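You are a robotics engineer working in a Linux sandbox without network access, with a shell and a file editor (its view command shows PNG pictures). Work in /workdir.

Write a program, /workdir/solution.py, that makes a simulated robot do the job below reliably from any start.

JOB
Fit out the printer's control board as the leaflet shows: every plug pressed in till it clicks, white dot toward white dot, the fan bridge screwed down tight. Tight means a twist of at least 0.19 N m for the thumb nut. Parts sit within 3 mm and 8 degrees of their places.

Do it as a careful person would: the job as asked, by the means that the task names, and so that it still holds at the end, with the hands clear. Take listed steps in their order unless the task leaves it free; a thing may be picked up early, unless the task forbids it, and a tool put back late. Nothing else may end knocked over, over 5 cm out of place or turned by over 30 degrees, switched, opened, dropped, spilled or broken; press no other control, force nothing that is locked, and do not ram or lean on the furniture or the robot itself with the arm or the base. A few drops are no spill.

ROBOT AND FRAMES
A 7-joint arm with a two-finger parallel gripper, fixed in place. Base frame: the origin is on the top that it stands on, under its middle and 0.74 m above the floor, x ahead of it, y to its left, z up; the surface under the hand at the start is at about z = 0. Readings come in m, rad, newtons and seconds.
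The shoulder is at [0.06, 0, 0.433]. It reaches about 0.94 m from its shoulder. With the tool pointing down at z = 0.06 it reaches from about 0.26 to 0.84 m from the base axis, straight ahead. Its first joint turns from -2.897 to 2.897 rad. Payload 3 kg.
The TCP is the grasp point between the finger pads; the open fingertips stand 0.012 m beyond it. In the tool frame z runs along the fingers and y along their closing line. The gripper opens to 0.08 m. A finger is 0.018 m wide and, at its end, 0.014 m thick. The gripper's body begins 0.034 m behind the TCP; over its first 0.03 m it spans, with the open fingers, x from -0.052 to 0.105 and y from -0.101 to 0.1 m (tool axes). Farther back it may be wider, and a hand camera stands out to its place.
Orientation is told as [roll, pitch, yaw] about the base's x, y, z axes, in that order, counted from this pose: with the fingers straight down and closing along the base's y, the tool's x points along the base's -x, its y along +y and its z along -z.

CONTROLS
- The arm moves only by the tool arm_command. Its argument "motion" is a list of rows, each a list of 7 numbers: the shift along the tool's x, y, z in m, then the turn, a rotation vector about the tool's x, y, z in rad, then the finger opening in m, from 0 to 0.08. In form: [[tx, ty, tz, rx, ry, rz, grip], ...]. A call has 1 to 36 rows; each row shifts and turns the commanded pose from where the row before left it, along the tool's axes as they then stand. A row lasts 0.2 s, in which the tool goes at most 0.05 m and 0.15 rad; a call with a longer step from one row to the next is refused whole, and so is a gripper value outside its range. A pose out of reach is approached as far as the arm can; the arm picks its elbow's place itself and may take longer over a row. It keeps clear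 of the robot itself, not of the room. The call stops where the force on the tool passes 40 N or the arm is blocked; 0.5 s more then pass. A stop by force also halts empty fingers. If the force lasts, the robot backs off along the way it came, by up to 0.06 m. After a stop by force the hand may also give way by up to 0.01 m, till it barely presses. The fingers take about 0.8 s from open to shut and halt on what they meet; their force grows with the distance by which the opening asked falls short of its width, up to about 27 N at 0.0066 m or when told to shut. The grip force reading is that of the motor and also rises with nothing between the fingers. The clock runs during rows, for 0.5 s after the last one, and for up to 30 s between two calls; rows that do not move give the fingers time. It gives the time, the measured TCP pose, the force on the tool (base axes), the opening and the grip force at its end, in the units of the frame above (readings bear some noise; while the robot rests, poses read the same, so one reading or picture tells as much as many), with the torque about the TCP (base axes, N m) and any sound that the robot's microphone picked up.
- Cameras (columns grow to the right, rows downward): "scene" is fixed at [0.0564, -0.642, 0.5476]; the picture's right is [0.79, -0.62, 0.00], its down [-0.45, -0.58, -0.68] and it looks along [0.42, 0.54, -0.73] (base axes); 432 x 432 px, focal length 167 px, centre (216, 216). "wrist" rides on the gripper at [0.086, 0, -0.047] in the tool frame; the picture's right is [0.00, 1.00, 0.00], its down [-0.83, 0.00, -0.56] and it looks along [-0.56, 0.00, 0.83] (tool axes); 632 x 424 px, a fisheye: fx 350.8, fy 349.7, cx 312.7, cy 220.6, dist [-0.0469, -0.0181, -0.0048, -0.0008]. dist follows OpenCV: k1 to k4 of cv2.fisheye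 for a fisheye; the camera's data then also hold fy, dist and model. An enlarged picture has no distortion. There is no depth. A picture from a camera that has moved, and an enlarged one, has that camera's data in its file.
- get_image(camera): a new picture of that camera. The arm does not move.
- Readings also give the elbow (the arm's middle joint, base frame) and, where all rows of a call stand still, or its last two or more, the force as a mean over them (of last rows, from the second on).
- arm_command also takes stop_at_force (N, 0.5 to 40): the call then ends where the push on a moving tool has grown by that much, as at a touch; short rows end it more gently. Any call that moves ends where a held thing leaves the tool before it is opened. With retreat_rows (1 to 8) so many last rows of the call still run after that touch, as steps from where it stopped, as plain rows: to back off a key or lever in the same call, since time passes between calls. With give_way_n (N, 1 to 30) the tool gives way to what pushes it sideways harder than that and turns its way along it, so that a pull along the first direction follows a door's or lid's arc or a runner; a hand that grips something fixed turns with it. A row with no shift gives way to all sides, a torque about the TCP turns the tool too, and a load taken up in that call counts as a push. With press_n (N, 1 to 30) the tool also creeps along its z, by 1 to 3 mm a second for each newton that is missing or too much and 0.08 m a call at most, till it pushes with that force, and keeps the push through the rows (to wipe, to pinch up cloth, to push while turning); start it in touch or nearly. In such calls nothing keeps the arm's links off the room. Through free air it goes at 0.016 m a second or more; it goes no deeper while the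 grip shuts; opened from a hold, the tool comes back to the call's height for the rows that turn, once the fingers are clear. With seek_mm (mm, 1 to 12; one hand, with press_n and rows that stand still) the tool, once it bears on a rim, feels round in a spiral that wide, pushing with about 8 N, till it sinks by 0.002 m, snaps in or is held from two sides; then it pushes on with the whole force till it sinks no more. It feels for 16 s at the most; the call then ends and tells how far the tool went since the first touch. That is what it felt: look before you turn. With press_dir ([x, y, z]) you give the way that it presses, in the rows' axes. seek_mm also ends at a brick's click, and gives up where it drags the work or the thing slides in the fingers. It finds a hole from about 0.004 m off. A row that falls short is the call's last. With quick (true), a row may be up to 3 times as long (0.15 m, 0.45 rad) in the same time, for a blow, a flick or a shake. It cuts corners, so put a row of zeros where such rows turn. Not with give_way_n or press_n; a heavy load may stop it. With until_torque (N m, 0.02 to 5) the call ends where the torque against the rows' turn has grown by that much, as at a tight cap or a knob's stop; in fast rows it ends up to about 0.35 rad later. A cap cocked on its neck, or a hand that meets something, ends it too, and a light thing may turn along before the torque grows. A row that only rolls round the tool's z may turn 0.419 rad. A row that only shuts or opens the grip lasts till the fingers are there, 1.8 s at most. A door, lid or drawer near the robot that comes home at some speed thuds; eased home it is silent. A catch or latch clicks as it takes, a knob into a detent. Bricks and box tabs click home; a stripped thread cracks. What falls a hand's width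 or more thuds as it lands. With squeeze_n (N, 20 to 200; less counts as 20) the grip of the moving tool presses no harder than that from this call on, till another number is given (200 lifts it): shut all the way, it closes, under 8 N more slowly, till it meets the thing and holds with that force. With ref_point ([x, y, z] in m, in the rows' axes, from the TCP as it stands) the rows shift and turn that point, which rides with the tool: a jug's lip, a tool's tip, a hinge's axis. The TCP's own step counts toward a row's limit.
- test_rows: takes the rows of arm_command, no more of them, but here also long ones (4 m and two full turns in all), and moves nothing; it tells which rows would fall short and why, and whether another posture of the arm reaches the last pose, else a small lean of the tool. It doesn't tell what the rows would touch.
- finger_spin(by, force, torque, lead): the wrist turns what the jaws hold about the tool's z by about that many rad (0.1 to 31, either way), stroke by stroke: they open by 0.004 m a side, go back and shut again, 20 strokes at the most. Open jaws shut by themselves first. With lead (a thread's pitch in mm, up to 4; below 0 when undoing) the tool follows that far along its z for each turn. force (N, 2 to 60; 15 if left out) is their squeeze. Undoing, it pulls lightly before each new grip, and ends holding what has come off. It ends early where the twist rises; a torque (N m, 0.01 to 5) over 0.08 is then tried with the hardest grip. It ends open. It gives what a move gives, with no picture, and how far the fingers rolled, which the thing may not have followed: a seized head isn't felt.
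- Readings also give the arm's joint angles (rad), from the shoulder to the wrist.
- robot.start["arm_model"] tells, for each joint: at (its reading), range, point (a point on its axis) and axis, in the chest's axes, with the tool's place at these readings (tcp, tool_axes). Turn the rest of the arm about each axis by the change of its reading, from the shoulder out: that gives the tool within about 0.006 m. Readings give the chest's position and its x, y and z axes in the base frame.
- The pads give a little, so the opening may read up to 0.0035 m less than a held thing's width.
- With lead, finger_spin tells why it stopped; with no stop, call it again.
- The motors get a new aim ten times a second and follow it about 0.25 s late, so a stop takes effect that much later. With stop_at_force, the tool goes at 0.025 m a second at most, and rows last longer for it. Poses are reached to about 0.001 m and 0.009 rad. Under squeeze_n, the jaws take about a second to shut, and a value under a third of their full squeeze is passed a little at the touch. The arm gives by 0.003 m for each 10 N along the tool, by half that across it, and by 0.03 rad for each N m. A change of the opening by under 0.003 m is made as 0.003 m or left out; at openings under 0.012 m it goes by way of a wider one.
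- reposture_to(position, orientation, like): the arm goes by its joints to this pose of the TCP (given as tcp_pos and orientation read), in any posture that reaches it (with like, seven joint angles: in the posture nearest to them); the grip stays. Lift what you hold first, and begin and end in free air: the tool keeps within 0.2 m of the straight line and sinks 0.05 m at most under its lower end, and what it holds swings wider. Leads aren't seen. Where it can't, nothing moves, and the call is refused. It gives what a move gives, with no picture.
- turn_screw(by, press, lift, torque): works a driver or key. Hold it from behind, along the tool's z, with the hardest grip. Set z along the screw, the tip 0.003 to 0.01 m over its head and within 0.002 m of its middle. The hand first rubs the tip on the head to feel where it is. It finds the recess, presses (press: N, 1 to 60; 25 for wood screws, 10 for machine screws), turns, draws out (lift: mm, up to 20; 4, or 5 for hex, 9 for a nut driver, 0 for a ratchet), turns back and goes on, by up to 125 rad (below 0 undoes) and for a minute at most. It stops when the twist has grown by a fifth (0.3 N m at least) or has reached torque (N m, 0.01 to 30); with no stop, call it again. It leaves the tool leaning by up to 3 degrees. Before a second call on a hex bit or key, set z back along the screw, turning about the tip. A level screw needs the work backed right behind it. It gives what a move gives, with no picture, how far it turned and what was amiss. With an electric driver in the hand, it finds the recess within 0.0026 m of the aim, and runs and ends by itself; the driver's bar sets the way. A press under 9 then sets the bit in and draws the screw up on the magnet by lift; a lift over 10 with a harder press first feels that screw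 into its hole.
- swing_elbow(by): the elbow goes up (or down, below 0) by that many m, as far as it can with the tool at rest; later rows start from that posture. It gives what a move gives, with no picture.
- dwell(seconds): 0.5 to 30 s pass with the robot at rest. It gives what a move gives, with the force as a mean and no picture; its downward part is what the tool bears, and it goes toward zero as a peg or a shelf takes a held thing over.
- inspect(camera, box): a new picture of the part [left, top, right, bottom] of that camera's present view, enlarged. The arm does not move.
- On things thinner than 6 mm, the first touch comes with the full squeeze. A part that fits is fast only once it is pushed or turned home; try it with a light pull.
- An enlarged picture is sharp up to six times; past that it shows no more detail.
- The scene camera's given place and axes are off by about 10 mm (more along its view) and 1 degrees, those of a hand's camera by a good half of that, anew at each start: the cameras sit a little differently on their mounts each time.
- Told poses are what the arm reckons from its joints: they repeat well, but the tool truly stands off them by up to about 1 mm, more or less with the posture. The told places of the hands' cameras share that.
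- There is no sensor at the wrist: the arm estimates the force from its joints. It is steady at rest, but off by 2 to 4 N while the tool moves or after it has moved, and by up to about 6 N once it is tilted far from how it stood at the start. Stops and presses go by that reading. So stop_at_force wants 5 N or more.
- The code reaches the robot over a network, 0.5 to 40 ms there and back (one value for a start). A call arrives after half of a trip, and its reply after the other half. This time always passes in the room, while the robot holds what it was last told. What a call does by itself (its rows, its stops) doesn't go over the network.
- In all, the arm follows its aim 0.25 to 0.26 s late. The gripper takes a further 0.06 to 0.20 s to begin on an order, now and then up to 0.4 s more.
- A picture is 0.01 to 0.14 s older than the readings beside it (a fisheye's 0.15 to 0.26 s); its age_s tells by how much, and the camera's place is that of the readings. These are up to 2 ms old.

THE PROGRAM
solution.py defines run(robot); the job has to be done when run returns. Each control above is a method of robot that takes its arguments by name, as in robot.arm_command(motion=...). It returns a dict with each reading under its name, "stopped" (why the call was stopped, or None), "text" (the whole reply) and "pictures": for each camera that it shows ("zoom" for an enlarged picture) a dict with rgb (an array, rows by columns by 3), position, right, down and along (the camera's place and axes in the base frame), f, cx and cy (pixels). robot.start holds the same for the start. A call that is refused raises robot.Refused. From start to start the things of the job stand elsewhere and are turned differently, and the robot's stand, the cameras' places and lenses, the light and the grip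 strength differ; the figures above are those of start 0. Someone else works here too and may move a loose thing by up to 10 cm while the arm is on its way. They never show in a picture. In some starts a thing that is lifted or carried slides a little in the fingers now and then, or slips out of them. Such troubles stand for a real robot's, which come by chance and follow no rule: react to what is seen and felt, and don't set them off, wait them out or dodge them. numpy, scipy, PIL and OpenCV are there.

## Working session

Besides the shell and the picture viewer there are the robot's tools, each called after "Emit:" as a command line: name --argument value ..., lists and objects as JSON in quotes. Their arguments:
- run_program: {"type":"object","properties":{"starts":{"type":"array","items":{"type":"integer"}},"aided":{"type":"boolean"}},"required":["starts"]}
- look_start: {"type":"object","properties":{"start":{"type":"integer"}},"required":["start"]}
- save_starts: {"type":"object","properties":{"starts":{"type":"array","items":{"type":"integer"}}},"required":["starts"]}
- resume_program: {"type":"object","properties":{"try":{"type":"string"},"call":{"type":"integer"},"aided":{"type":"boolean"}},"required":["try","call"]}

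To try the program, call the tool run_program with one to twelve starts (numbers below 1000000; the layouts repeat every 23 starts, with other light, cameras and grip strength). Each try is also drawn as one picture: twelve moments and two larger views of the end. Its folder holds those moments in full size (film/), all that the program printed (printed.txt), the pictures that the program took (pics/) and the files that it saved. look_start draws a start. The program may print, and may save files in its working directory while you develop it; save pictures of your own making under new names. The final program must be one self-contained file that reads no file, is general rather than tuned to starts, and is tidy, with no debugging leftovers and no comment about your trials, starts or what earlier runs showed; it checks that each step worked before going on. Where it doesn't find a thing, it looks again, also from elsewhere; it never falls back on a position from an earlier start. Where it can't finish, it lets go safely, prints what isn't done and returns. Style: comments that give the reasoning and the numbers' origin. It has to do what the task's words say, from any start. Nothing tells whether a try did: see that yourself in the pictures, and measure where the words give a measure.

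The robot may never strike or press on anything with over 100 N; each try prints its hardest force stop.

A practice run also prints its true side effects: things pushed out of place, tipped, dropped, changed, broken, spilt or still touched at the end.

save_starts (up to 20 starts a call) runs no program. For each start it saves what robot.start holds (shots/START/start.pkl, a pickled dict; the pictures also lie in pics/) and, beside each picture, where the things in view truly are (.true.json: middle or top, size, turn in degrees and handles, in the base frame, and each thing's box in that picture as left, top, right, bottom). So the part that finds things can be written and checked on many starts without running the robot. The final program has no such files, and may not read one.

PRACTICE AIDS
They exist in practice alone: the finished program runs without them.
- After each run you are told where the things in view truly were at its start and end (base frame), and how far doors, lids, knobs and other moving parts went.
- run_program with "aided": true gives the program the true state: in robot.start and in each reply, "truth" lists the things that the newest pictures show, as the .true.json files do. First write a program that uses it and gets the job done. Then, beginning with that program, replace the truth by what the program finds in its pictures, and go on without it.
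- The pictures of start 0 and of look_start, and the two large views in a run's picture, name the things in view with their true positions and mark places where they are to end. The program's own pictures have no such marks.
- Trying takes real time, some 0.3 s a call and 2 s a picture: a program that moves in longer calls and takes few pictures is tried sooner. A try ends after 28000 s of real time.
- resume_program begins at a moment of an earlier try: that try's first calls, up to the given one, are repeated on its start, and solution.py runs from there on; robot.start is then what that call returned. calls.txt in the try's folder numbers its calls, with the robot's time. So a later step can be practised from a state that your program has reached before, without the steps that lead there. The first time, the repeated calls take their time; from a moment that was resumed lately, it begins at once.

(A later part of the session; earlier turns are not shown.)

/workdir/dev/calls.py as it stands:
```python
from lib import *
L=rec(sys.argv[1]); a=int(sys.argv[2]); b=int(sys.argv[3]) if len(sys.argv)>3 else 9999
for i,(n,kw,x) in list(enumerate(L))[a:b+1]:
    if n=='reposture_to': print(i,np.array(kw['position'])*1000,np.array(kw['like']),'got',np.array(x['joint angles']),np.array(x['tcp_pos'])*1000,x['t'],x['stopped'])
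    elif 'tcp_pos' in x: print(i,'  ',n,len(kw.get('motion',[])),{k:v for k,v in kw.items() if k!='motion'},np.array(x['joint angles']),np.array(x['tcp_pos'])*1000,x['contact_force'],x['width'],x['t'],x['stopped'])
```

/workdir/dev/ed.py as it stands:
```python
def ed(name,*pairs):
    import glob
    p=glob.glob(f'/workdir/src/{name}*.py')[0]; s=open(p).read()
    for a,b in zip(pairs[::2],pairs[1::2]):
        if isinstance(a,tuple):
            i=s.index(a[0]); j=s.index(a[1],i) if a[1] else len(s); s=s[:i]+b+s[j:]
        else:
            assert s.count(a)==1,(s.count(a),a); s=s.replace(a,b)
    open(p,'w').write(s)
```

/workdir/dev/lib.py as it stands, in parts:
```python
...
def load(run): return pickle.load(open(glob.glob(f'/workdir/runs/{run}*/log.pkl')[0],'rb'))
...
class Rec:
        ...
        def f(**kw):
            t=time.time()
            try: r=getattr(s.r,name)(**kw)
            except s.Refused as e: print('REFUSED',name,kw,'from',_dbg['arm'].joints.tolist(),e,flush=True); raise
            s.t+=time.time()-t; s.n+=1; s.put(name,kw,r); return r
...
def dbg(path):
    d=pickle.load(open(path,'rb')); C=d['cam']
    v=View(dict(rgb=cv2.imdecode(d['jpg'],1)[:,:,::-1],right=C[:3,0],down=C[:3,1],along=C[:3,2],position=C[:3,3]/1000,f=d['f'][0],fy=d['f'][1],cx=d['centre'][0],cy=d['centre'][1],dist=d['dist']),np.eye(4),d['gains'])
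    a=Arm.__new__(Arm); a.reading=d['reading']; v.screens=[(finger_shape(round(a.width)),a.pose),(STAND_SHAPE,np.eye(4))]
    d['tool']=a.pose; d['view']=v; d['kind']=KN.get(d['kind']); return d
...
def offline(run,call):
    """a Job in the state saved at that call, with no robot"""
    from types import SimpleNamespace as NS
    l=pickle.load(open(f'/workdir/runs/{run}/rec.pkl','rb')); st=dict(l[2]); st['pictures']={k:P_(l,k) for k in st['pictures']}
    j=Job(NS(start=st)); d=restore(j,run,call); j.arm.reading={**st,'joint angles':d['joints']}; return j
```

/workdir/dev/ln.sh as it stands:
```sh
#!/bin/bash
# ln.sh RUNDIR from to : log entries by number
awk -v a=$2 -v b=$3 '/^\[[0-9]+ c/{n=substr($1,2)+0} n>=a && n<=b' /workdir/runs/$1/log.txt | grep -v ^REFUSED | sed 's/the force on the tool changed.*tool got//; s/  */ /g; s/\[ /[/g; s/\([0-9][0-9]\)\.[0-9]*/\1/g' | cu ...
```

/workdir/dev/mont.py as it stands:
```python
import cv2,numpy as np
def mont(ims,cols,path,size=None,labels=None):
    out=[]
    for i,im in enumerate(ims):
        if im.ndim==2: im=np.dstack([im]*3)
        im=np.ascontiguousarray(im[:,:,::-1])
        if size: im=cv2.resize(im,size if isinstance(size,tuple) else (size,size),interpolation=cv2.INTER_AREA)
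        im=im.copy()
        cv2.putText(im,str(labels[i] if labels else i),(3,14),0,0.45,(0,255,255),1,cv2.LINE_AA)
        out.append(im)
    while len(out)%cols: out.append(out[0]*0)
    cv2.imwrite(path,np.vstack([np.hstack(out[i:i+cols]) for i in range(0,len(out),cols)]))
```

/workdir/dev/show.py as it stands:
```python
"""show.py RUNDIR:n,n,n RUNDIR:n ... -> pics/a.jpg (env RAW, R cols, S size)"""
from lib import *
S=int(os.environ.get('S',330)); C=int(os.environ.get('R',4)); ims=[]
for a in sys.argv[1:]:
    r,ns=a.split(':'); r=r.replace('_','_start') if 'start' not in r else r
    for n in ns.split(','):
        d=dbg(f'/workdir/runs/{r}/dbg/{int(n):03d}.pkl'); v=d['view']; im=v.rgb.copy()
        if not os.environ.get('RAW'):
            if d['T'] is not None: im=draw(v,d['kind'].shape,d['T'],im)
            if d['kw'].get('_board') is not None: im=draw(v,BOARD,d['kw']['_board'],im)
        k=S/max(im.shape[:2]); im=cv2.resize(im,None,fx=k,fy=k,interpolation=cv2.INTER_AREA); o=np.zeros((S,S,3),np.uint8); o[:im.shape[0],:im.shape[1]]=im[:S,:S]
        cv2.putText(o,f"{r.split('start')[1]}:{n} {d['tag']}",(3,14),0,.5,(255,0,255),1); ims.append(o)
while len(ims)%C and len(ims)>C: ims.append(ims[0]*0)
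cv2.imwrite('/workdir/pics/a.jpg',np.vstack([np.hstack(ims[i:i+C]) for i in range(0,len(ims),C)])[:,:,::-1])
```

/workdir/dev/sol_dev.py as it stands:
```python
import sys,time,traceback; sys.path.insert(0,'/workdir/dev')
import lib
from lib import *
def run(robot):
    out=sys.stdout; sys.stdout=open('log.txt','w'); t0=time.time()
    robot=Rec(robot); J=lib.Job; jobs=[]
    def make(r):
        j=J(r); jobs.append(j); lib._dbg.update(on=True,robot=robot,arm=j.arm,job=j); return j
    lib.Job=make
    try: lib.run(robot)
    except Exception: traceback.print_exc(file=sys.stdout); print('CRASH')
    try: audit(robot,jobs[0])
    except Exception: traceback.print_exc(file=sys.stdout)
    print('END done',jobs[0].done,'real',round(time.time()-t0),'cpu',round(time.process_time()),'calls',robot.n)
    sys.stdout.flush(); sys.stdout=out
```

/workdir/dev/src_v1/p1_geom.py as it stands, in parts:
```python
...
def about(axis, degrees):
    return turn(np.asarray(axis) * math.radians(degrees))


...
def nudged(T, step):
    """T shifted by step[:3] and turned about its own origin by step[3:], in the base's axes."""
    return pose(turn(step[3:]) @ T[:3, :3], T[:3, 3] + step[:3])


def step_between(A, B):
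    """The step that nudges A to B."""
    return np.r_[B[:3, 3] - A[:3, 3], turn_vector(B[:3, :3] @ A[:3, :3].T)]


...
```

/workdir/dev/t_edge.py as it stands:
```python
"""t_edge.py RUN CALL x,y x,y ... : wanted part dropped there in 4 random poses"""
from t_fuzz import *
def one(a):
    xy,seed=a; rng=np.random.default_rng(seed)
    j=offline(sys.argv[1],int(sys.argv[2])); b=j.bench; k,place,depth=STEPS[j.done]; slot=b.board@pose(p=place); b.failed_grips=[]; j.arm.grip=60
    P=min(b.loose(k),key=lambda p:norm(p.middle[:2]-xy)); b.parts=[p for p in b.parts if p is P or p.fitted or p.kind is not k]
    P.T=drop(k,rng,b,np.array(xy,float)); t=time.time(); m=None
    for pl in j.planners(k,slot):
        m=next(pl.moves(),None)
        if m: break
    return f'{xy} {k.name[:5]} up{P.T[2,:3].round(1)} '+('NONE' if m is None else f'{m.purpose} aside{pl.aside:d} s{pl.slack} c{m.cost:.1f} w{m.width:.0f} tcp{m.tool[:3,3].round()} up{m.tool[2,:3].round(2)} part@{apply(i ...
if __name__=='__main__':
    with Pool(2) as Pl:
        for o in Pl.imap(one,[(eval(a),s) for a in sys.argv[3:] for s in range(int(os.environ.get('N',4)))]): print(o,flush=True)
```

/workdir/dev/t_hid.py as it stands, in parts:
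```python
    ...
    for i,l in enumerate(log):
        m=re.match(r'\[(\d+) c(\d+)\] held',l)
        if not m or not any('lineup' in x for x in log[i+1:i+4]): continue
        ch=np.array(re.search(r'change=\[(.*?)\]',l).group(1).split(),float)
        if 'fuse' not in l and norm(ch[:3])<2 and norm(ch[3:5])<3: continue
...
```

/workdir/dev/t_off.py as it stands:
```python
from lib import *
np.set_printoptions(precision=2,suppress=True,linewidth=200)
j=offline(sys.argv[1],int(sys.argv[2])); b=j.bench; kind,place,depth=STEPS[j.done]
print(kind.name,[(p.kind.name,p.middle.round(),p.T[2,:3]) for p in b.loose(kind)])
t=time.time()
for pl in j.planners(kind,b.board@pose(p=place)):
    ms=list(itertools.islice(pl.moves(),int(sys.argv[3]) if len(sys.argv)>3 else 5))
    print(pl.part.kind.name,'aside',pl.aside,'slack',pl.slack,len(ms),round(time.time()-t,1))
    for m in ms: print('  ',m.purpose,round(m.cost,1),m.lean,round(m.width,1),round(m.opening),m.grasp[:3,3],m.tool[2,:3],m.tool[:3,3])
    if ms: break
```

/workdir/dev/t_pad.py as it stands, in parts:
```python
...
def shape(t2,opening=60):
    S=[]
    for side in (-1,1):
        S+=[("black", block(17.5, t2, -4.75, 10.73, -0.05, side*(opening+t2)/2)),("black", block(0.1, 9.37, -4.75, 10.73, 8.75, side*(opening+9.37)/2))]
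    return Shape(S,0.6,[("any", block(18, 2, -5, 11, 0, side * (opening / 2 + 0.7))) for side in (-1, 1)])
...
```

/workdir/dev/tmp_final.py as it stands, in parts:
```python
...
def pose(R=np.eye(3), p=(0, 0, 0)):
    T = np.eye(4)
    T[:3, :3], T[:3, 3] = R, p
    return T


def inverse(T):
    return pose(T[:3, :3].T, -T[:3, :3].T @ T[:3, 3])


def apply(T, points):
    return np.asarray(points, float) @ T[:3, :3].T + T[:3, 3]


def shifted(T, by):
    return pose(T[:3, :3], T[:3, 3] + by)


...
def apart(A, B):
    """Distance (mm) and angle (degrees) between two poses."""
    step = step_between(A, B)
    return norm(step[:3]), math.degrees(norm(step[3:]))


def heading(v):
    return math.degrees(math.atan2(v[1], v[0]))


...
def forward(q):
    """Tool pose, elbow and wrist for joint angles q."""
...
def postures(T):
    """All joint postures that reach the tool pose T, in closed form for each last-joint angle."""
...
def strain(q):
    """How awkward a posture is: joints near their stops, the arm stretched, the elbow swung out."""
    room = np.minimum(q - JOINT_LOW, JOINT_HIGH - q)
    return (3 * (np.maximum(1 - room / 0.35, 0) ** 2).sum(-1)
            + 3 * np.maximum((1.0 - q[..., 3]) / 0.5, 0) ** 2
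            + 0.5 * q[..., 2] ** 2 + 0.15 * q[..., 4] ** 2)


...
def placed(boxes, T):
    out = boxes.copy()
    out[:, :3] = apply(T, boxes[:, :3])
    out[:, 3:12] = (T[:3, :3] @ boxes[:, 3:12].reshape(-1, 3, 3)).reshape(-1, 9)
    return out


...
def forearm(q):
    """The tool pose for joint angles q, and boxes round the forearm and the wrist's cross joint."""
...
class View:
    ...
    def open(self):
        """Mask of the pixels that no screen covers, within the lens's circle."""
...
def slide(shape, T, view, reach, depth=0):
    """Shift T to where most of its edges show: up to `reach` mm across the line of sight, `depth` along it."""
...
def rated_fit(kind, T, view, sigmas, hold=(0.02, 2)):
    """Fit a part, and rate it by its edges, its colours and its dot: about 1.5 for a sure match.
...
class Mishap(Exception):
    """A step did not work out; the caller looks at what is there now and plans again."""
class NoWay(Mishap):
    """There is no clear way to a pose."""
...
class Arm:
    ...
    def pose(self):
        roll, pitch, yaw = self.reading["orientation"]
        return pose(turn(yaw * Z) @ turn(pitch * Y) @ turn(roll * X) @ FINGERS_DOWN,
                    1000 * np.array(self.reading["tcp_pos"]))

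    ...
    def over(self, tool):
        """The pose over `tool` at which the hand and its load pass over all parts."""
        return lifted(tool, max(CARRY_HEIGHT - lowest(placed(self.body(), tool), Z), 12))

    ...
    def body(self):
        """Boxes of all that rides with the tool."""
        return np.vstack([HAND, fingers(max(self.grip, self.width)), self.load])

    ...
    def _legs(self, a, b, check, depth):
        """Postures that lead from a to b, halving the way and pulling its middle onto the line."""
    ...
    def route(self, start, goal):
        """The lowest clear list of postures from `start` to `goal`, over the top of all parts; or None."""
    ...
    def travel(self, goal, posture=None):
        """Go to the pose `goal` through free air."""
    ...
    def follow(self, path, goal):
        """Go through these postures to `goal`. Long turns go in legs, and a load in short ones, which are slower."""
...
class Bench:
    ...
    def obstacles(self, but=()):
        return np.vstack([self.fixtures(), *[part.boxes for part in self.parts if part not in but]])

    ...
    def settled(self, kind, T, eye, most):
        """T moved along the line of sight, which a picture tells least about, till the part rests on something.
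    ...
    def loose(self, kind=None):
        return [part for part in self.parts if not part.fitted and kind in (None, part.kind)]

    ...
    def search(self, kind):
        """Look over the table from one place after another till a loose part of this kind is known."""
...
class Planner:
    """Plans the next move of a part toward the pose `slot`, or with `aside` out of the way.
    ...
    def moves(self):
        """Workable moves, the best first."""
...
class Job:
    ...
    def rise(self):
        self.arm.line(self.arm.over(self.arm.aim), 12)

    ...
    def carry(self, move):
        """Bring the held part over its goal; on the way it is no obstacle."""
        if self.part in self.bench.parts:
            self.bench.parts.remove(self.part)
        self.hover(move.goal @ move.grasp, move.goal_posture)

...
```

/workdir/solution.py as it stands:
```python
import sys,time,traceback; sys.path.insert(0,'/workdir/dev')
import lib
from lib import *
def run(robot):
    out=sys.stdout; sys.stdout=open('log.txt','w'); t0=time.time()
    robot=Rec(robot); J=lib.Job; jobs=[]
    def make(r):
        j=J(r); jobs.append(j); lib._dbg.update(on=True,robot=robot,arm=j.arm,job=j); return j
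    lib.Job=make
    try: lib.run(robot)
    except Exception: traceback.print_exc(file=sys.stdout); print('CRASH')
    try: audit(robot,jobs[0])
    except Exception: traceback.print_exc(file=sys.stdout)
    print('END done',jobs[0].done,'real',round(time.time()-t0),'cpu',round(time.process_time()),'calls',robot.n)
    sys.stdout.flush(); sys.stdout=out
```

```bash
cd /workdir/dev; cat > t_x.py <<'E'
from lib import *
j=offline('038_start102',486); b=j.bench; arm=j.arm
d=pickle.load(open('/workdir/runs/038_start102/state/496.pkl','rb'))
P=b.loose(GREEN)[0]; D=dbg('/workdir/runs/038_start102/dbg/270.pkl'); P.T=b.settled(GREEN,D['T'],D['view'].eye,1.5); arm.reading=D['reading']
k,place,depth=STEPS[j.done]; pl=Planner(b,P,b.board@pose(p=place)); m=next(pl.moves())
print(m.purpose,m.cost,m.tool[:3,3],m.posture,'goal',m.goal[:3,3],m.goal_posture, 'leaflet',b.leaflet[:3,3],heading(b.leaflet[:3,0]))
arm.load=placed(GREEN.boxes,inverse(m.grasp)); arm.grip=0; arm.reading={**arm.reading,'width':.014,'joint angles':d['joints']}; b.parts.remove(P)
goal=arm.over(m.goal@m.grasp); o=postures(goal); q=o[norm(o-m.goal_posture,axis=1).argmin()]; print(goal[:3,3],q,d['joints'])
ob=b.obstacles()
for x in (d['joints'],q):
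    T,l=forearm(x); print(gap(placed(arm.body(),T),ob),gap(l,ob),[i for i in range(len(ob)) if gap(l,ob[i:i+1])<10])
print(arm.route(d['joints'],q))
E
python t_x.py; grep REFUSED ../runs/038_start102/log.txt | wc -l
```

```text
stand 6.163929894481191 [ 446.66 -137.66   17.2 ] [-0.83  0.81  0.32  2.25  0.3   0.58 -2.66] goal [ 360.17 -270.39    0.13] [ 0.81  1.38 -0.74  2.45  0.32  0.14 -1.22] leaflet [ 376.85 -581.35   -0.  ] -80.68816827241726
[ 363.24 -261.96   89.27] [ 0.89  1.23 -0.87  2.59  0.29  0.16 -1.3 ] [-0.94  0.63  0.42  2.34  0.25  0.66 -2.58]
15.681890234283742 25.0 []
25.0 25.0 []
None
0
```

```bash
cd /workdir/dev; cat >> t_x.py <<'E'
a=d['joints']
for s in np.linspace(0,1,9):
    x=a+s*(q-a); T,l=forearm(x); print(round(s,2),T[:3,3].round(),T[:3,2],round(gap(placed(arm.body(),T),ob)),round(gap(l,ob)))
print(len(o)); print(o[::6]); print(strain(o[::6]))
print([bool(arm.route(a,x)) for x in o[::6]])
E
python t_x.py | tail -n +6
```

```text
0.0 [ 446. -138.   83.] [-0.14  0.53 -0.83] 16 25
0.12 [ 407. -104.   34.] [-0.28  0.48 -0.83] 14 25
0.25 [359. -88.  -6.] [-0.41  0.39 -0.83] -29 25
0.38 [312. -94. -33.] [-0.52  0.24 -0.82] -66 25
0.5 [ 276. -120.  -44.] [-0.59  0.06 -0.8 ] -80 25
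0.62 [ 259. -161.  -37.] [-0.62 -0.15 -0.77] -77 25
0.75 [ 268. -207.  -12.] [-0.57 -0.38 -0.73] -47 25
0.88 [ 305. -245.   30.] [-0.46 -0.59 -0.66] 7 25
1.0 [ 363. -262.   89.] [-0.28 -0.77 -0.57] 25 25
144
[[ 0.45  1.21 -0.56  2.04  2.5  -0.54 -3.62]
 [ 1.08  1.47 -0.84  2.51  1.02  0.35 -1.82]
 [ 0.97  1.33 -0.84  2.56  0.67  0.22 -1.58]
 [ 0.9   1.25 -0.86  2.59  0.35  0.17 -1.34]
 [ 0.85  1.18 -0.9   2.6   0.02  0.15 -1.1 ]
 [ 0.8   1.12 -0.93  2.59 -0.3   0.16 -0.86]
 [ 0.74  1.06 -0.94  2.57 -0.57  0.2  -0.66]
 [ 0.69  1.02 -0.93  2.55 -0.73  0.23 -0.54]
 [ 0.63  0.95 -0.9   2.53 -0.9   0.29 -0.42]
 [ 0.51  0.86 -0.83  2.5  -1.09  0.39 -0.3 ]
 [ 0.23  0.7  -0.6   2.47 -1.33  0.61 -0.18]
 [ 0.75  1.52 -1.05  2.03 -2.55 -0.53  1.5 ]
 [ 0.7   1.45 -0.96  2.   -2.81 -0.49  1.74]
 [-2.03 -1.51  2.29  2.5   1.08  0.39 -1.86]
 [-2.16 -1.35  2.3   2.55  0.73  0.23 -1.62]
 [-2.23 -1.26  2.28  2.58  0.4   0.17 -1.38]
 [-2.28 -1.19  2.25  2.6   0.08  0.15 -1.14]
 [-2.33 -1.13  2.22  2.59 -0.24  0.16 -0.9 ]
 [ 1.23 -1.7  -2.04  2.57 -2.57  2.26 -0.66]
 [ 1.31 -1.56 -2.04  2.55 -2.41  2.17 -0.54]
 [ 1.41 -1.38 -2.05  2.53 -2.24  2.03 -0.42]
 [ 1.56 -1.14 -2.12  2.5  -2.05  1.82 -0.3 ]
 [ 1.91 -0.79 -2.39  2.47 -1.81  1.44 -0.18]
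 [-2.4  -1.51  2.11  2.02 -2.59 -0.52  1.54]]
[5.96 0.72 0.42 0.39 0.4  0.44 0.49 0.51 0.53 0.52 0.44 4.29 5.64 3.21 2.73 2.63 2.54 2.47 5.72 3.74 2.85 2.88 3.36 5.91]
[True, True, True, False, False, False, False, False, True, True, True, True, True, True, True, True, True, True, True, True, True, False, True, True]
```

```bash
cd /workdir/dev; grep -n "travel(\|hover(" ../src/*.py; python - <<'E'
from ed import ed
ed('p7', ('''        options = postures(pose(forward(middle)[0][:3, :3], point''', '''        first = self._legs('''), '''        T = forward(middle)[0]
        pull = point + SHOULDER + 5 * depth * Z - T[:3, 3]
        for options in (postures(shifted(T, pull)), postures(shifted(T, pull * Z))):    # at least to its height
            if len(options) and abs(options - middle).max(1).min() < 0.8:
                middle = options[norm(options - middle, axis=1).argmin()]
                break
''', ('''    def travel(self, goal, posture=None):''', '''    def follow('''), '''    def travel(self, goal, like):
        """Go to the pose `goal` through free air, in a posture as much like this one as can be got to."""
        options = postures(goal)
        for i in np.argsort(norm(options - like, axis=1))[:48:6]:
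            path = self.route(self.joints, options[i])
            if path:
                return self.follow(path, goal)
        raise NoWay("there is no clear way to the next pose")

    def hover(self, tool, posture):
        """Bring the hand over a pose, from where it can go down to it in this posture."""
        self.travel(self.over(tool), posture)

''')
ed('pa', ('''    def hover(self, tool, posture):''', '''    def rise(self):'''), '',
'self.hover(move.tool, move.posture)', 'arm.hover(move.tool, move.posture)',
'self.hover(move.goal @ move.grasp', 'self.arm.hover(move.goal @ move.grasp',
'self.hover(tool, posture)', 'arm.hover(tool, posture)',
'arm.travel(shifted(arm.aim, 80 * Z))', 'arm.travel(shifted(arm.aim, 80 * Z), arm.joints)',
'''        self.carry(move)
        seen = move.purpose''', '''        spot = norm(apply(self.bench.board, WORK_AREA) - move.goal[:3, 3], axis=1) < 90
        self.bench.bare[spot] -= 0.5        # should this fail, another spot is taken next
        self.carry(move)
        seen = move.purpose''',
'''            self.bench.bare[norm(apply(self.bench.board, WORK_AREA) - goal[:3, 3], axis=1) < 90] -= 0.5
            raise Mishap(f"something is in the way of the {kind.name}")
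''', '''            raise Mishap(f"something is in the way of the {kind.name}")
        self.bench.bare[spot] += 0.5
''')
ed('p9', '''            if np.ptp(across) < 60:
                yield T, R, places, np.full(len(places), np.ptp(across)), costs
''', '''            # Of wide open fingers one can reach farther out; it then rakes the part in to the middle.
            for side in (0, -1, 1) if self.slack > 2 else (0,):
                if np.ptp(across) < 60:
                    raked = T @ pose(p=side * (37 - np.ptp(across) / 2) * R[:, 1])
                    yield raked, R, places, np.full(len(places), np.ptp(across)), costs + 8 * abs(side)
''', '''        own = self.part.boxes
''', '''        own, raked = self.part.boxes, apart(move.tool @ inverse(move.grasp), self.part.T)[0]
''', 'min(move.width + 2 * margin, 80)', 'min(move.width + 2 * (margin + raked), 80)')
E
python t_x.py | sed -n '5p;$p' | cut -c1-200; ls ../runs/038_start105/state; python t_off.py 038_start105 206 2; N=2 python t_edge.py 038_start105 203 884,295 890,297
```

```text
../src/p7_arm.py:204:    def travel(self, goal, posture=None):
../src/pa_job.py:23:    def hover(self, tool, posture):
../src/pa_job.py:29:        self.arm.travel(goal, options[norm(options - posture, axis=1).argmin()])
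../src/pa_job.py:65:                    self.hover(move.tool, move.posture)
../src/pa_job.py:132:        self.hover(move.goal @ move.grasp, move.goal_posture)
../src/pa_job.py:291:        self.hover(tool, posture)
../src/pa_job.py:465:        arm.travel(shifted(arm.aim, 80 * Z))
None
[True, True, True, False, False, False, False, False, True, True, True, True, True, True, True, True, True, True, True, True, True, False, True, True]
156.pkl
203.pkl
206.pkl
212.pkl
217.pkl
43.pkl
87.pkl
91.pkl
blue driver [('blue driver', array([878., 293.,   8.]), array([ 0.99,  0.01, -0.11]))]
blue driver aside False slack 0.0 0 2.4
blue driver aside False slack 1.5 0 14.5
blue driver aside False slack 3 2 39.3
   shift 40.0 0 27.6 80 [ 10.   -15.5   15.93] [ 0.67 -0.   -0.74] [859.39 271.68  17.39]
   shift 40.5 2 28.0 80 [  8.43 -15.7   17.99] [ 0.74 -0.   -0.67] [856.35 273.99  15.62]
(884, 295) blue  up[ 0.  -0.9  0.4] shift aside0 s3 c39.7 w18 tcp[865. 267.  22.] up[ 0.67 -0.   -0.74] part@[  8. -28.  20.] tr[60, 60] t41
(884, 295) blue  up[ 0.   0.9 -0.3] shift aside0 s3 c45.6 w28 tcp[861. 275.  22.] up[ 0.67 -0.   -0.74] part@[  8. -23.  22.] tr[60, 60] t39
(890, 297) blue  up[ 0.  -0.9  0.4] NONE t43
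(890, 297) blue  up[ 0.   0.9 -0.3] NONE t41
```

```bash
cd /workdir/dev; python - <<'E'
from ed import ed
ed('p7', ('''        T = forward(middle)[0]
        pull =''', '''        first = self._legs('''), '''        options = postures(pose(forward(middle)[0][:3, :3], point + SHOULDER + 5 * depth * Z))
        if len(options) and abs(options - middle).max(1).min() < 0.8:
            middle = options[norm(options - middle, axis=1).argmin()]
''')
E
cd ..; python dev/build.py resume 038_start105 203 1
```

```text
(no output)
```

Emit:
resume_program --try "038_start105" --call 203 --aided true

```text
start 105: the program ran to its end; ended at 593 s after 98 calls; force stops 0; side effects: none; picture: runs/039_start105/film.png
truly, at the start (base frame, m): fan bridge middle [0.472, 0.235, 0.007], turned -135.0 degrees; white spacer middle [0.485, 0.335, 0.017], turned 26.0 degrees; white spacer middle [0.569, 0.367, 0.017], turned -10.0 degrees; blue motor driver middle [0.675, 0.226, 0.011], turned 73.0 degrees; blue motor driver middle [0.835, 0.221, 0.008], turned -134.0 degrees; blue motor driver middle [0.778, 0.296, 0.012], turned -28.0 degrees; blue motor driver middle [0.444, 0.363, 0.008], turned 78.0 degrees; gold motor driver middle [0.543, 0.451, 0.008], turned 61.0 degrees; green terminal plug middle [0.322, 0.131, 0.008], turned -173.0 degrees; green terminal plug middle [0.363, 0.227, 0.008], turned 76.0 degrees; green terminal plug middle [0.288, 0.297, 0.008], turned -108.0 degrees; red fuse middle [0.435, 0.095, 0.007], turned -128.0 degrees; yellow fuse middle [0.377, -0.107, 0.009], turned -66.0 degrees; orange relay middle [0.647, 0.262, 0.009], turned -47.0 degrees; wireless module middle [0.338, -0.133, 0.026], turned -115.0 degrees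; teal firmware stick middle [0.286, -0.081, 0.027], turned -115.0 degrees
truly, at the end (base frame, m): fan bridge middle [0.472, 0.235, 0.007], turned -135.0 degrees; white spacer middle [0.485, 0.335, 0.017], turned 26.0 degrees; white spacer middle [0.569, 0.367, 0.017], turned -10.0 degrees; blue motor driver middle [0.636, 0.162, 0.023], turned -135.0 degrees; blue motor driver middle [0.613, 0.139, 0.023], turned -135.0 degrees; blue motor driver middle [0.568, 0.094, 0.023], turned -135.0 degrees; blue motor driver middle [0.59, 0.117, 0.023], turned -135.0 degrees; gold motor driver middle [0.543, 0.451, 0.008], turned 61.0 degrees; green terminal plug middle [0.322, 0.131, 0.008], turned -173.0 degrees; green terminal plug middle [0.363, 0.227, 0.008], turned 76.0 degrees; green terminal plug middle [0.288, 0.297, 0.008], turned -108.0 degrees; red fuse middle [0.435, 0.095, 0.007], turned -128.0 degrees; yellow fuse middle [0.377, -0.107, 0.009], turned -66.0 degrees; orange relay middle [0.647, 0.262, 0.009], turned -47.0 degrees; wireless module middle [0.338, -0.133, 0.026], turned -115.0 degrees; teal firmware stick middle [0.286, -0.081, 0.027], turned -115.0 degrees
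```

```bash
cd /workdir; grep -E "plan|grip|MISHAP|set |DONE|REFUSED" runs/039_start105/log.txt | cut -c1-170; echo; W=200 dev/ln.sh 038_start108 388 409 | grep -v depth; grep -h "lineup" runs/038*/log.txt | sed -E 's/.*room=([-0-9.]+).*/\1/' | sort -n | head -12 | tr '\n' ' '
```

```text
[1 c0] plan blue driver purpose=shift cost=40.46 lean=1 width=27.07 opening=80 tcp=[  8.21 -17.57  14.93] up=[ 0.67 -0.   -0.74] d=[310.18  60.92]
[3 c4] plan blue driver purpose=shift cost=40.75 lean=2 width=27.61 opening=80 tcp=[  8.89 -16.83  16.53] up=[ 0.67 -0.   -0.74] d=[1.82 5.83]
[4 c7] grip  off=[-0.24 -0.19  0.91] width=0.0 want=27.61 force=[-1.6 -0.8  1.7] ff=28.8
[5 c8] MISHAP  text=the fingers missed the blue driver at=[858.7 270.9  17.2] t=344.8
[8 c15] plan blue driver purpose=shift cost=40.87 lean=0 width=28.03 opening=80 tcp=[ 10.14 -14.53  18.28] up=[ 0.67  0.   -0.74] d=[160.79  66.32]
[10 c19] plan blue driver purpose=shift cost=39.72 lean=0 width=28.07 opening=80 tcp=[ 10.21 -14.54  18.14] up=[ 0.67 -0.   -0.74] d=[0.39 0.11]
[11 c22] grip  off=[-0.23 -0.21 -0.48] width=0.0 want=28.07 force=[-0.8 -1.3  1.8] ff=29.0
[12 c23] MISHAP  text=the fingers missed the blue driver at=[867.3 246.4  16.9] t=427.1
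[15 c30] plan blue driver purpose=shift cost=40.43 lean=1 width=24.2 opening=80 tcp=[ 9.16 -8.26 26.85] up=[ 0.67  0.   -0.74] d=[159.31  78.26]
[17 c34] plan blue driver purpose=shift cost=39.27 lean=0 width=24.32 opening=80 tcp=[10.96 -7.59 24.99] up=[ 0.67  0.   -0.74] d=[0.94 0.19]
[18 c37] grip  off=[-0.4  -0.05 -0.23] width=12.8 want=24.32 force=[-1.6 -3.2  1.9] ff=37.9
[19 c46] set  lean=0 left=1.4 off=[-0.27  0.31  0.11] force=[-1.4 -1.8  1.5]
[20 c48] plan blue driver purpose=stand cost=7.28 lean=4 width=13.6 opening=29.6 tcp=[13.39 -1.   24.08] up=[ 0.82  0.01 -0.58] d=[ 7.62 26.14]
[22 c51] plan blue driver purpose=stand cost=7.06 lean=3 width=13.6 opening=29.6 tcp=[12.27 -1.   25.08] up=[ 0.81  0.02 -0.59] d=[ 7.99 20.04]
[24 c53] plan blue driver purpose=stand cost=6.99 lean=2 width=13.6 opening=29.6 tcp=[10.04 -1.   27.09] up=[ 0.79  0.04 -0.61] d=[2.32 2.12]
[25 c56] grip  off=[0.57 0.44 0.55] width=13.0 want=13.6 force=[-2.1 -3.3  2.6] ff=37.8
[28 c62] set  lean=4 left=0.94 off=[-0.68  0.04  0.94] force=[ 1.9 -1.6 -0.4]
[29 c64] plan blue driver purpose=fit cost=0.71 lean=0 width=13.7 opening=29.7 tcp=[ 0.   -1.   24.55] up=[-0.  0. -1.] d=[18.19 41.05]
[31 c68] plan blue driver purpose=fit cost=0.53 lean=0 width=13.7 opening=29.7 tcp=[ 0.   -1.   24.55] up=[ 0.  0. -1.] d=[0.99 1.5 ]
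[32 c71] grip  off=[-0.17 -0.06 -0.26] width=13.2 want=13.7 force=[-0.3 -0.7  0.3] ff=38.0
[46 c91] DONE blue driver t=587.5

[388 c671] press off=[0.15 -0.26 -1.18] force=[-6.3 0. 26] heard=snap stopped=None
[389 c676] plugged wireless module [418 52 31] up [-0.02 0. 1. ] ratings=[1.43] off=[0.29 0.81 -0.05] lean=1.39 true=[0]
[390 c680] right off=[-0.14 -0.32 -0.12] force=[-1.4 0.5 9.6] heard=snap width=23
[391 c684] plugged wireless module [418 52 31] up [0. 0.01 1. ] ratings=[1.44] off=[0.24 0.39 0.01] lean=0.51 true=[1]
[392 c684] DONE wireless module t=1028
[393 c684] plan firmware stick purpose=fit cost=1.86 lean=0 width=18 opening=34 tcp=[0. 0. 34] up=[-0. 0. -1.] d=[230 179]
[394 c688] refit firmware stick [278 -132 27] up [-0.05 0. 1. ] ratings=[1.71 1.71] dot=0 change=[-2.22 -0.31 0.51 -1.41 2.04 -0.2 ] settle=-0.3
[395 c688] plan firmware stick purpose=fit cost=1.55 lean=0 width=18 opening=34 tcp=[0. 0. 34] up=[0. 0. -1.] d=[2.57 0.37]
[396 c691] grip off=[0.26 -0.49 0.2 ] width=18 want=18 force=[0. 0.3 0.1] ff=35
[397 c696] held firmware stick [399 32 88] up [-0.01 0.01 1. ] ratings=[1.55] change=[0.5 0.58 0.74 0.28 -0.2 -0.08]
[399 c699] held firmware stick [395 29 45] up [0.43 -0.01 0.9 ] ratings=[0.71 0.45 0.68 0.29 0.86 0.24 0.39] change=[14 0.65 3.24 -0.59 25 0.17]
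[401 c699] place firmware stick [395 29 45] up [0.43 -0.01 0.9 ] score=0.7 board=[0.27 -0.11 0.64 -0.05 -0.03 -0.06]
[402 c699] lineup room=25 off=[-1.76 -2.31 6.4 17 -18 -0.17] lag=[0.21 0.19 -0.24 0.18 0.05 -0.22]
[403 c701] held firmware stick [400 33 47] up [-0.02 -0. 1. ] ratings=[0.95 0.79 0.84 0.44 0.92 0.33 0.8 ] change=[-4.38 -0.82 -1.63 0.19 -1.91 0.06]
[405 c701] place firmware stick [400 33 47] up [-0.02 -0. 1. ] score=0.57 board=[-0.78 -0.61 -0.03 -0.09 0.02 -0.16]
[406 c701] lineup room=25 off=[-0.94 0.15 -2.49 -1.08 0.76 -0.04] lag=[2.14 1.48 1.2 0.3 -0.73 -0.17]
[407 c703] enter left=13 off=[0.27 -0.69 13] force=[-2.8 2.2 1. ] heard=
[408 c703] MISHAP text=the firmware stick didn't find its socket at=[397 29 63] t=1056
[409 c708] held firmware stick [384 241 79] up [0.22 -0.01 0.97] ratings=[0.66 0.19 1.47] change=[10 0.2 5.85 -0.55 12 0.26]
-0.31 -0.31 3.52 3.73 4.24 4.42 4.77 4.86 5.72 6.03 6.14 6.54 
```

```bash
cd /workdir/dev; python show.py 038_108:397,399,403,409; cd ..; W=200 dev/ln.sh 038_start108 410 440 | grep -E "plan|held|set|refit|enter|tap|DONE" | cut -c1-170; cd dev; python calls.py 038_start108 696 703 | cut -c1-200
```

```text
[411 c710] set lean=0 left=0.46 off=[0.03 0.45 0.46] force=[-0.3 0.1 -0.6]
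[415 c719] plan firmware stick purpose=fit cost=0.88 lean=0 width=18 opening=34 tcp=[0. 0. 34] up=[-0. 0. -1.] d=[301 52]
[416 c721] refit firmware stick [392 242 4. ] up [-1. 0. 0.01] ratings=[1.08 1.56] dot=0 change=[-9.45 1.05 3.78 -1.33 89 1.8 ] settle=0.32
[417 c721] plan firmware stick purpose=fit cost=6.47 lean=2 width=18 opening=28 tcp=[-12 0. 38] up=[0.62 0. -0.78] d=[29 38]
[418 c724] refit firmware stick [394 242 2.4] up [-1. 0. -0.05] ratings=[1.6 1.6] dot=0 change=[1.46 -0.37 -0.7 -0.04 3.26 0.03] settle=2.58
[419 c724] plan firmware stick purpose=fit cost=7.36 lean=7 width=18 opening=24 tcp=[-11 0. 30] up=[0.67 0. -0.75] d=[6.16 3.13]
[421 c732] held firmware stick [402 35 87] up [-0.08 -0. 1. ] ratings=[1.42] change=[0.54 0.59 1.59 0.1 -2.47 -0.38]
[423 c735] held firmware stick [401 34 50 ] up [-0.11 -0.01 0.99] ratings=[1.54] change=[0.27 0.18 0.09 -0.13 -0.73 -0.63]
[427 c737] held firmware stick [401 35 44 ] up [-0.11 0. 0.99] ratings=[1.51] change=[-0.26 -0.29 0.03 -0.25 -0.46 -0.08]
[431 c739] enter left=4.93 off=[-0.64 -0.02 4.93] force=[0.7 -2.3 -1.4] heard=
[436 c754] DONE firmware stick t=1130
[437 c754] plan spacer purpose=fit cost=0.8 lean=0 width=15 opening=31 tcp=[0. 0. 28] up=[-0. -0. -1.] d=[334 101]
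[438 c758] refit spacer [519 345 17] up [0. -0.01 1. ] ratings=[1.66 1.66] dot=0 change=[-0.14 0.71 0.34 0.31 -0.17 -0.3 ] settle=-0.32
[439 c758] plan spacer purpose=fit cost=0.73 lean=0 width=15 opening=31 tcp=[0. 0. 28] up=[0. 0. -1.] d=[1.1 65]
[440 c760] refit spacer [519 345 17 ] up [-0. -0. 1.] ratings=[1.57 1.57] dot=0 change=[-0.28 -0.34 -0.07 0.16 0.08 -4.14] settle=0.0
697    arm_command 1 {} [ 0.18  0.37  0.02  2.8   0.39 -0.03 -0.99] [401.5  32.8 103.3] [0.9, -0.1, -1.6] 0.018 1047.3 None
698    arm_command 10 {'stop_at_force': 7.0} [ 0.1   0.53  0.09  2.75  0.38 -0.13 -0.99] [401.3  33.1  65.3] [-1.9, 0.7, 3.0] 0.0172 1049.8 None
700    arm_command 7 {'stop_at_force': 7.0} [ 0.46  0.53 -0.3   2.61  2.3   0.51 -2.85] [397.5  29.4  64.5] [-5.0, 0.1, -0.7] 0.017 1053.5 None
702    arm_command 12 {'stop_at_force': 7.0} [ 0.46  0.53 -0.3   2.61  2.29  0.5  -2.85] [397.9  29.7  64.4] [-3.1, -0.6, 1.5] 0.017 1054.8 stopped in row 3: the force on the tool changed by as much a
703    arm_command 12 {'stop_at_force': 7.0} [ 0.46  0.53 -0.3   2.61  2.29  0.5  -2.85] [397.9  29.6  63.9] [-2.8, 2.2, 1.0] 0.017 1056.0 stopped in row 3: the force on the tool changed by as much as
```

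View /workdir/pics/a.jpg

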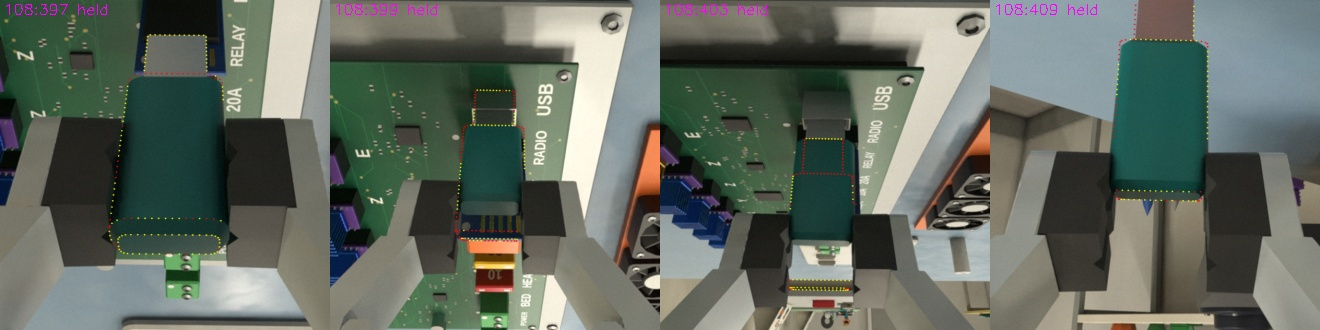

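```bash
cd /workdir/dev; cat > t_sl.py <<'E'
from lib import *
import re
C=[]
for d in sorted(glob.glob('/workdir/runs/03[3458]_*')):
    log=open(d+'/log.txt').read().splitlines()
    for i,l in enumerate(log):
        m=re.match(r'\[(\d+) c(\d+)\] held',l)
        if not m: continue
        ch=np.array(re.search(r'change=\[(.*?)\]',l).group(1).split(),float); r=np.array(re.search(r'ratings=\[(.*?)\]',l).group(1).split(),float)
        if r.max()>1.05 and norm(ch[:3])<3.5 and norm(ch[3:5])<6 or 'spacer' in l and r.max()>.85 and norm(ch[:3])<3.5: continue
        lu=any('lineup' in x for x in log[i+1:i+4])
        if 'yellow' in l and lu: continue
        C.append((d,int(m.group(1)))); print(d[-11:].replace('start',''),m.group(1),l.split()[3][:5],'L'*lu,'r%.2f'%r.max(),'i',r.argmax(),ch.round().astype(int).tolist())
pickle.dump(C,open('slides.pkl','wb'))
E
python t_sl.py
```

```text
033_14 252 green  r1.63 i 0 [1, 1, 3, 0, 0, 0]
033_14 339 relay  r1.79 i 0 [-3, -1, 3, 0, 0, 0]
033_30 235 green  r1.82 i 0 [-3, 0, 2, 2, 0, -1]
033_30 341 wirel L r1.15 i 0 [-3, 0, 2, 0, -5, 0]
033_31 50 blue  r1.47 i 1 [3, 0, 2, 0, -6, -1]
033_31 81 blue  r1.58 i 0 [4, -1, 0, 1, 5, -1]
033_36 236 green L r0.98 i 0 [0, 0, 0, 0, 0, 0]
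033_36 240 green L r0.96 i 0 [1, 0, -1, 0, -1, 0]
034_27 180 gold L r0.97 i 0 [-1, 0, 0, 0, -2, 0]
034_38 40 blue  r1.47 i 0 [-3, 0, 6, -1, 2, 1]
034_39 55 blue L r0.95 i 0 [-1, 0, 0, 0, 0, 0]
034_40 41 blue  r1.55 i 0 [-3, 1, 2, 0, 3, 0]
034_40 54 blue L r1.04 i 0 [-1, 0, 1, 0, 0, 0]
034_40 157 gold L r1.05 i 0 [0, 0, 0, 0, -2, 0]
034_40 301 red  r1.05 i 0 [0, -3, 0, 0, 0, 0]
034_41 160 gold L r1.05 i 0 [0, 0, -1, 0, -2, 0]
034_42 298 relay  r1.81 i 0 [-3, 0, 2, 1, 1, 1]
034_42 431 firmw L r1.35 i 1 [-8, 0, 6, 0, -11, 1]
034_42 435 firmw L r1.43 i 2 [7, 0, -6, 0, 13, 0]
034_43 153 blue  r1.55 i 0 [-4, 0, 4, 0, -1, 0]
034_43 522 thumb  r1.03 i 0 [-1, 0, 1, 0, -1, 0]
034_44 249 green L r0.91 i 1 [-4, 0, 1, 0, -9, 0]
034_44 280 green L r1.04 i 0 [0, 0, 0, 0, 0, 0]
034_45 157 gold  r1.42 i 0 [-2, 0, 3, 1, 0, 0]
035_27 231 green L r1.01 i 0 [-1, 0, 0, 0, -1, 0]
035_37 177 gold L r1.00 i 0 [0, 0, 1, 0, 3, 0]
035_37 318 relay  r1.94 i 0 [-3, 0, 3, 0, 1, 0]
035_39 54 blue L r0.97 i 0 [0, 0, 0, 0, -1, 0]
035_39 66 blue  r1.29 i 1 [-3, 0, -3, 0, -12, 0]
035_39 157 gold L r1.04 i 0 [-1, 0, 0, 1, 1, -1]
035_39 161 gold L r0.86 i 0 [0, 0, -1, 0, -1, 0]
035_39 252 green L r1.03 i 0 [0, 0, 0, 0, 0, 0]
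035_39 352 wirel L r1.16 i 0 [-2, 0, -1, 0, -10, 0]
035_42 113 blue  r1.31 i 1 [-6, 0, 4, 0, -13, 0]
035_42 315 relay  r1.81 i 0 [-4, 0, 2, 1, 1, 1]
38_105 104 blue  r1.49 i 0 [-2, 1, 3, 0, 3, 0]
38_106 113 blue  r1.71 i 0 [3, 0, 2, 0, 0, 0]
38_106 183 gold L r1.02 i 0 [1, 0, 0, 0, 3, 0]
38_106 287 green L r1.03 i 0 [0, 0, 0, 0, 0, 0]
38_108 179 gold  r1.15 i 0 [-3, 1, 3, 0, 3, 0]
38_108 286 green L r1.03 i 0 [0, 0, 0, 0, 0, 0]
38_108 325 yello  r1.23 i 2 [-1, 0, 3, 0, 10, 0]
38_108 399 firmw L r0.86 i 4 [15, 1, 3, -1, 25, 0]
38_108 403 firmw L r0.95 i 0 [-4, -1, -2, 0, -2, 0]
38_108 409 firmw  r1.47 i 2 [11, 0, 6, -1, 13, 0]
038_37 194 gold L r0.98 i 0 [0, 0, 0, 0, 1, 0]
```

```bash
cd /workdir/dev; grep -n -A6 "^def step_between\|^def nudged" ../src/p1_geom.py; cat > t_sl2.py <<'E'
from lib import *
for run,n in [('038_start108',399),('034_start42',431),('034_start44',249),('035_start39',66),('035_start42',113),('035_start39',352),('038_start108',325),('034_start38',40),('033_start31',50),('033_start30',341),('033_start36',236),('035_start39',161),('034_start39',55)]:
    D=dbg(f'/workdir/runs/{run}/dbg/{n:03d}.pkl'); k=D['kind']; tool=D['tool']; v=D['view']
    H=nudged(inverse(tool)@D['T'],-np.array(D['kw']['change'])/[1,1,1,57,57,57]); out=[]
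    for a,z,reach in [(0,0,3),(0,8,8),(-12,0,8),(12,0,8),(-15,8,8),(15,8,8),(-25,0,8),(25,0,8)]:
        g=slide(k.shape,tool@pose(about(Y,a),z*Z)@H,v,reach); r,T=rated_fit(k,g,v,COARSE+FINE,(.02,200)); H2=inverse(tool)@T
        d=apply(H2,k.shape.middle)-apply(H,k.shape.middle); out.append('%.2f(%.0f,%.0f,%.0fd)'%(r,d[0],d[2],57*step_between(H,H2)[4]))
    print(run[-3:],n,k.name[:4],*out)
E
python t_sl2.py
```

```text
69:def nudged(T, step):
70-    """T shifted by step[:3] and turned about its own origin by step[3:], in the base's axes."""
71-    return pose(turn(step[3:]) @ T[:3, :3], T[:3, 3] + step[:3])
72-
73-
74:def step_between(A, B):
75-    """The step that nudges A to B."""
76-    return np.r_[B[:3, 3] - A[:3, 3], turn_vector(B[:3, :3] @ A[:3, :3].T)]
77-
78-
79-def apart(A, B):
80-    """Distance (mm) and angle (degrees) between two poses."""
108 399 firm 0.71(2,-0,0d) 0.81(-1,4,-1d) 0.48(-1,-2,-13d) 0.72(6,-2,14d) 1.27(2,13,-13d) 0.93(1,4,15d) 0.35(-12,-5,-30d) 0.96(6,5,25d)
t42 431 firm 1.29(-1,0,-0d) 1.28(-2,1,-1d) 1.38(-5,3,-11d) 1.23(2,-2,11d) 1.30(-5,3,-14d) 1.23(2,-2,11d) 1.25(-3,2,-25d) 1.05(6,-2,25d)
t44 249 gree 0.95(-2,1,-1d) 1.00(-4,2,-1d) 0.99(-2,1,-9d) 0.68(1,-7,10d) 0.81(-3,2,-14d) 0.77(3,-1,12d) 0.81(-6,-1,-24d) 0.65(-1,-5,25d)
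t39 66 blue 1.18(-2,-0,-3d) 1.47(-1,1,-3d) 1.34(-2,-1,-12d) 1.34(-1,0,9d) 1.24(-1,0,-11d) 1.30(-2,1,12d) 1.34(-4,2,-18d) 0.92(3,-5,24d)
t42 113 blue 1.20(1,2,1d) 1.22(-3,5,-0d) 1.35(-4,3,-13d) 1.15(6,-1,10d) 1.35(-4,3,-14d) 1.14(3,2,11d) 1.31(-4,3,-16d) 0.95(8,-1,18d)
t39 352 wire 1.16(-1,1,1d) 1.12(-1,0,-3d) 1.19(1,-1,-9d) 1.06(2,1,13d) 0.92(-6,-0,-16d) 1.06(1,2,15d) 0.72(-0,3,-28d) 0.61(10,6,25d)
108 325 yell 1.13(-3,3,6d) 1.11(-5,4,5d) 0.79(-0,1,-12d) 1.27(-1,1,10d) 0.78(-3,3,-15d) 1.08(-4,4,15d) 0.57(-4,3,-25d) 0.89(3,-0,23d)
t38 40 blue 1.47(-3,5,2d) 1.52(-3,4,2d) 0.99(-3,8,-18d) 1.17(2,0,9d) 0.52(0,12,-15d) 1.30(-4,6,14d) 0.92(-1,5,-23d) 1.00(4,-2,25d)
t31 50 blue 0.82(2,1,0d) 1.61(5,2,1d) 1.49(4,1,-6d) 1.54(4,3,3d) 1.30(2,2,-14d) 1.39(4,4,8d) 1.17(1,2,-24d) 0.92(13,-2,19d)
t30 341 wire 1.14(-1,1,-5d) 1.14(-1,1,-5d) 1.16(-1,1,-10d) 0.96(0,0,9d) 1.16(-3,1,-16d) 0.95(-0,1,12d) 1.03(-0,-0,-19d) 0.93(4,-1,23d)
t36 236 gree 1.05(-0,-0,-0d) 0.99(-0,0,-0d) 0.73(1,-1,-8d) 0.82(1,-0,10d) 0.82(-6,-1,-16d) 0.83(-2,2,14d) 0.72(-3,0,-25d) 0.64(6,5,25d)
t39 161 gold 0.86(0,-1,-1d) 0.76(-2,2,2d) 0.58(-6,-5,-12d) 0.77(3,-0,11d) 0.66(-6,3,-14d) 0.73(-0,2,15d) 0.71(-12,-12,-25d) 0.62(7,-1,25d)
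t39 55 blue 0.95(-1,0,0d) 0.91(-3,1,1d) 0.97(-1,-0,-5d) 0.90(1,0,11d) 0.70(-9,0,-15d) 0.84(-1,2,15d) 0.77(-7,-4,-24d) 0.79(-1,-12,25d)
```

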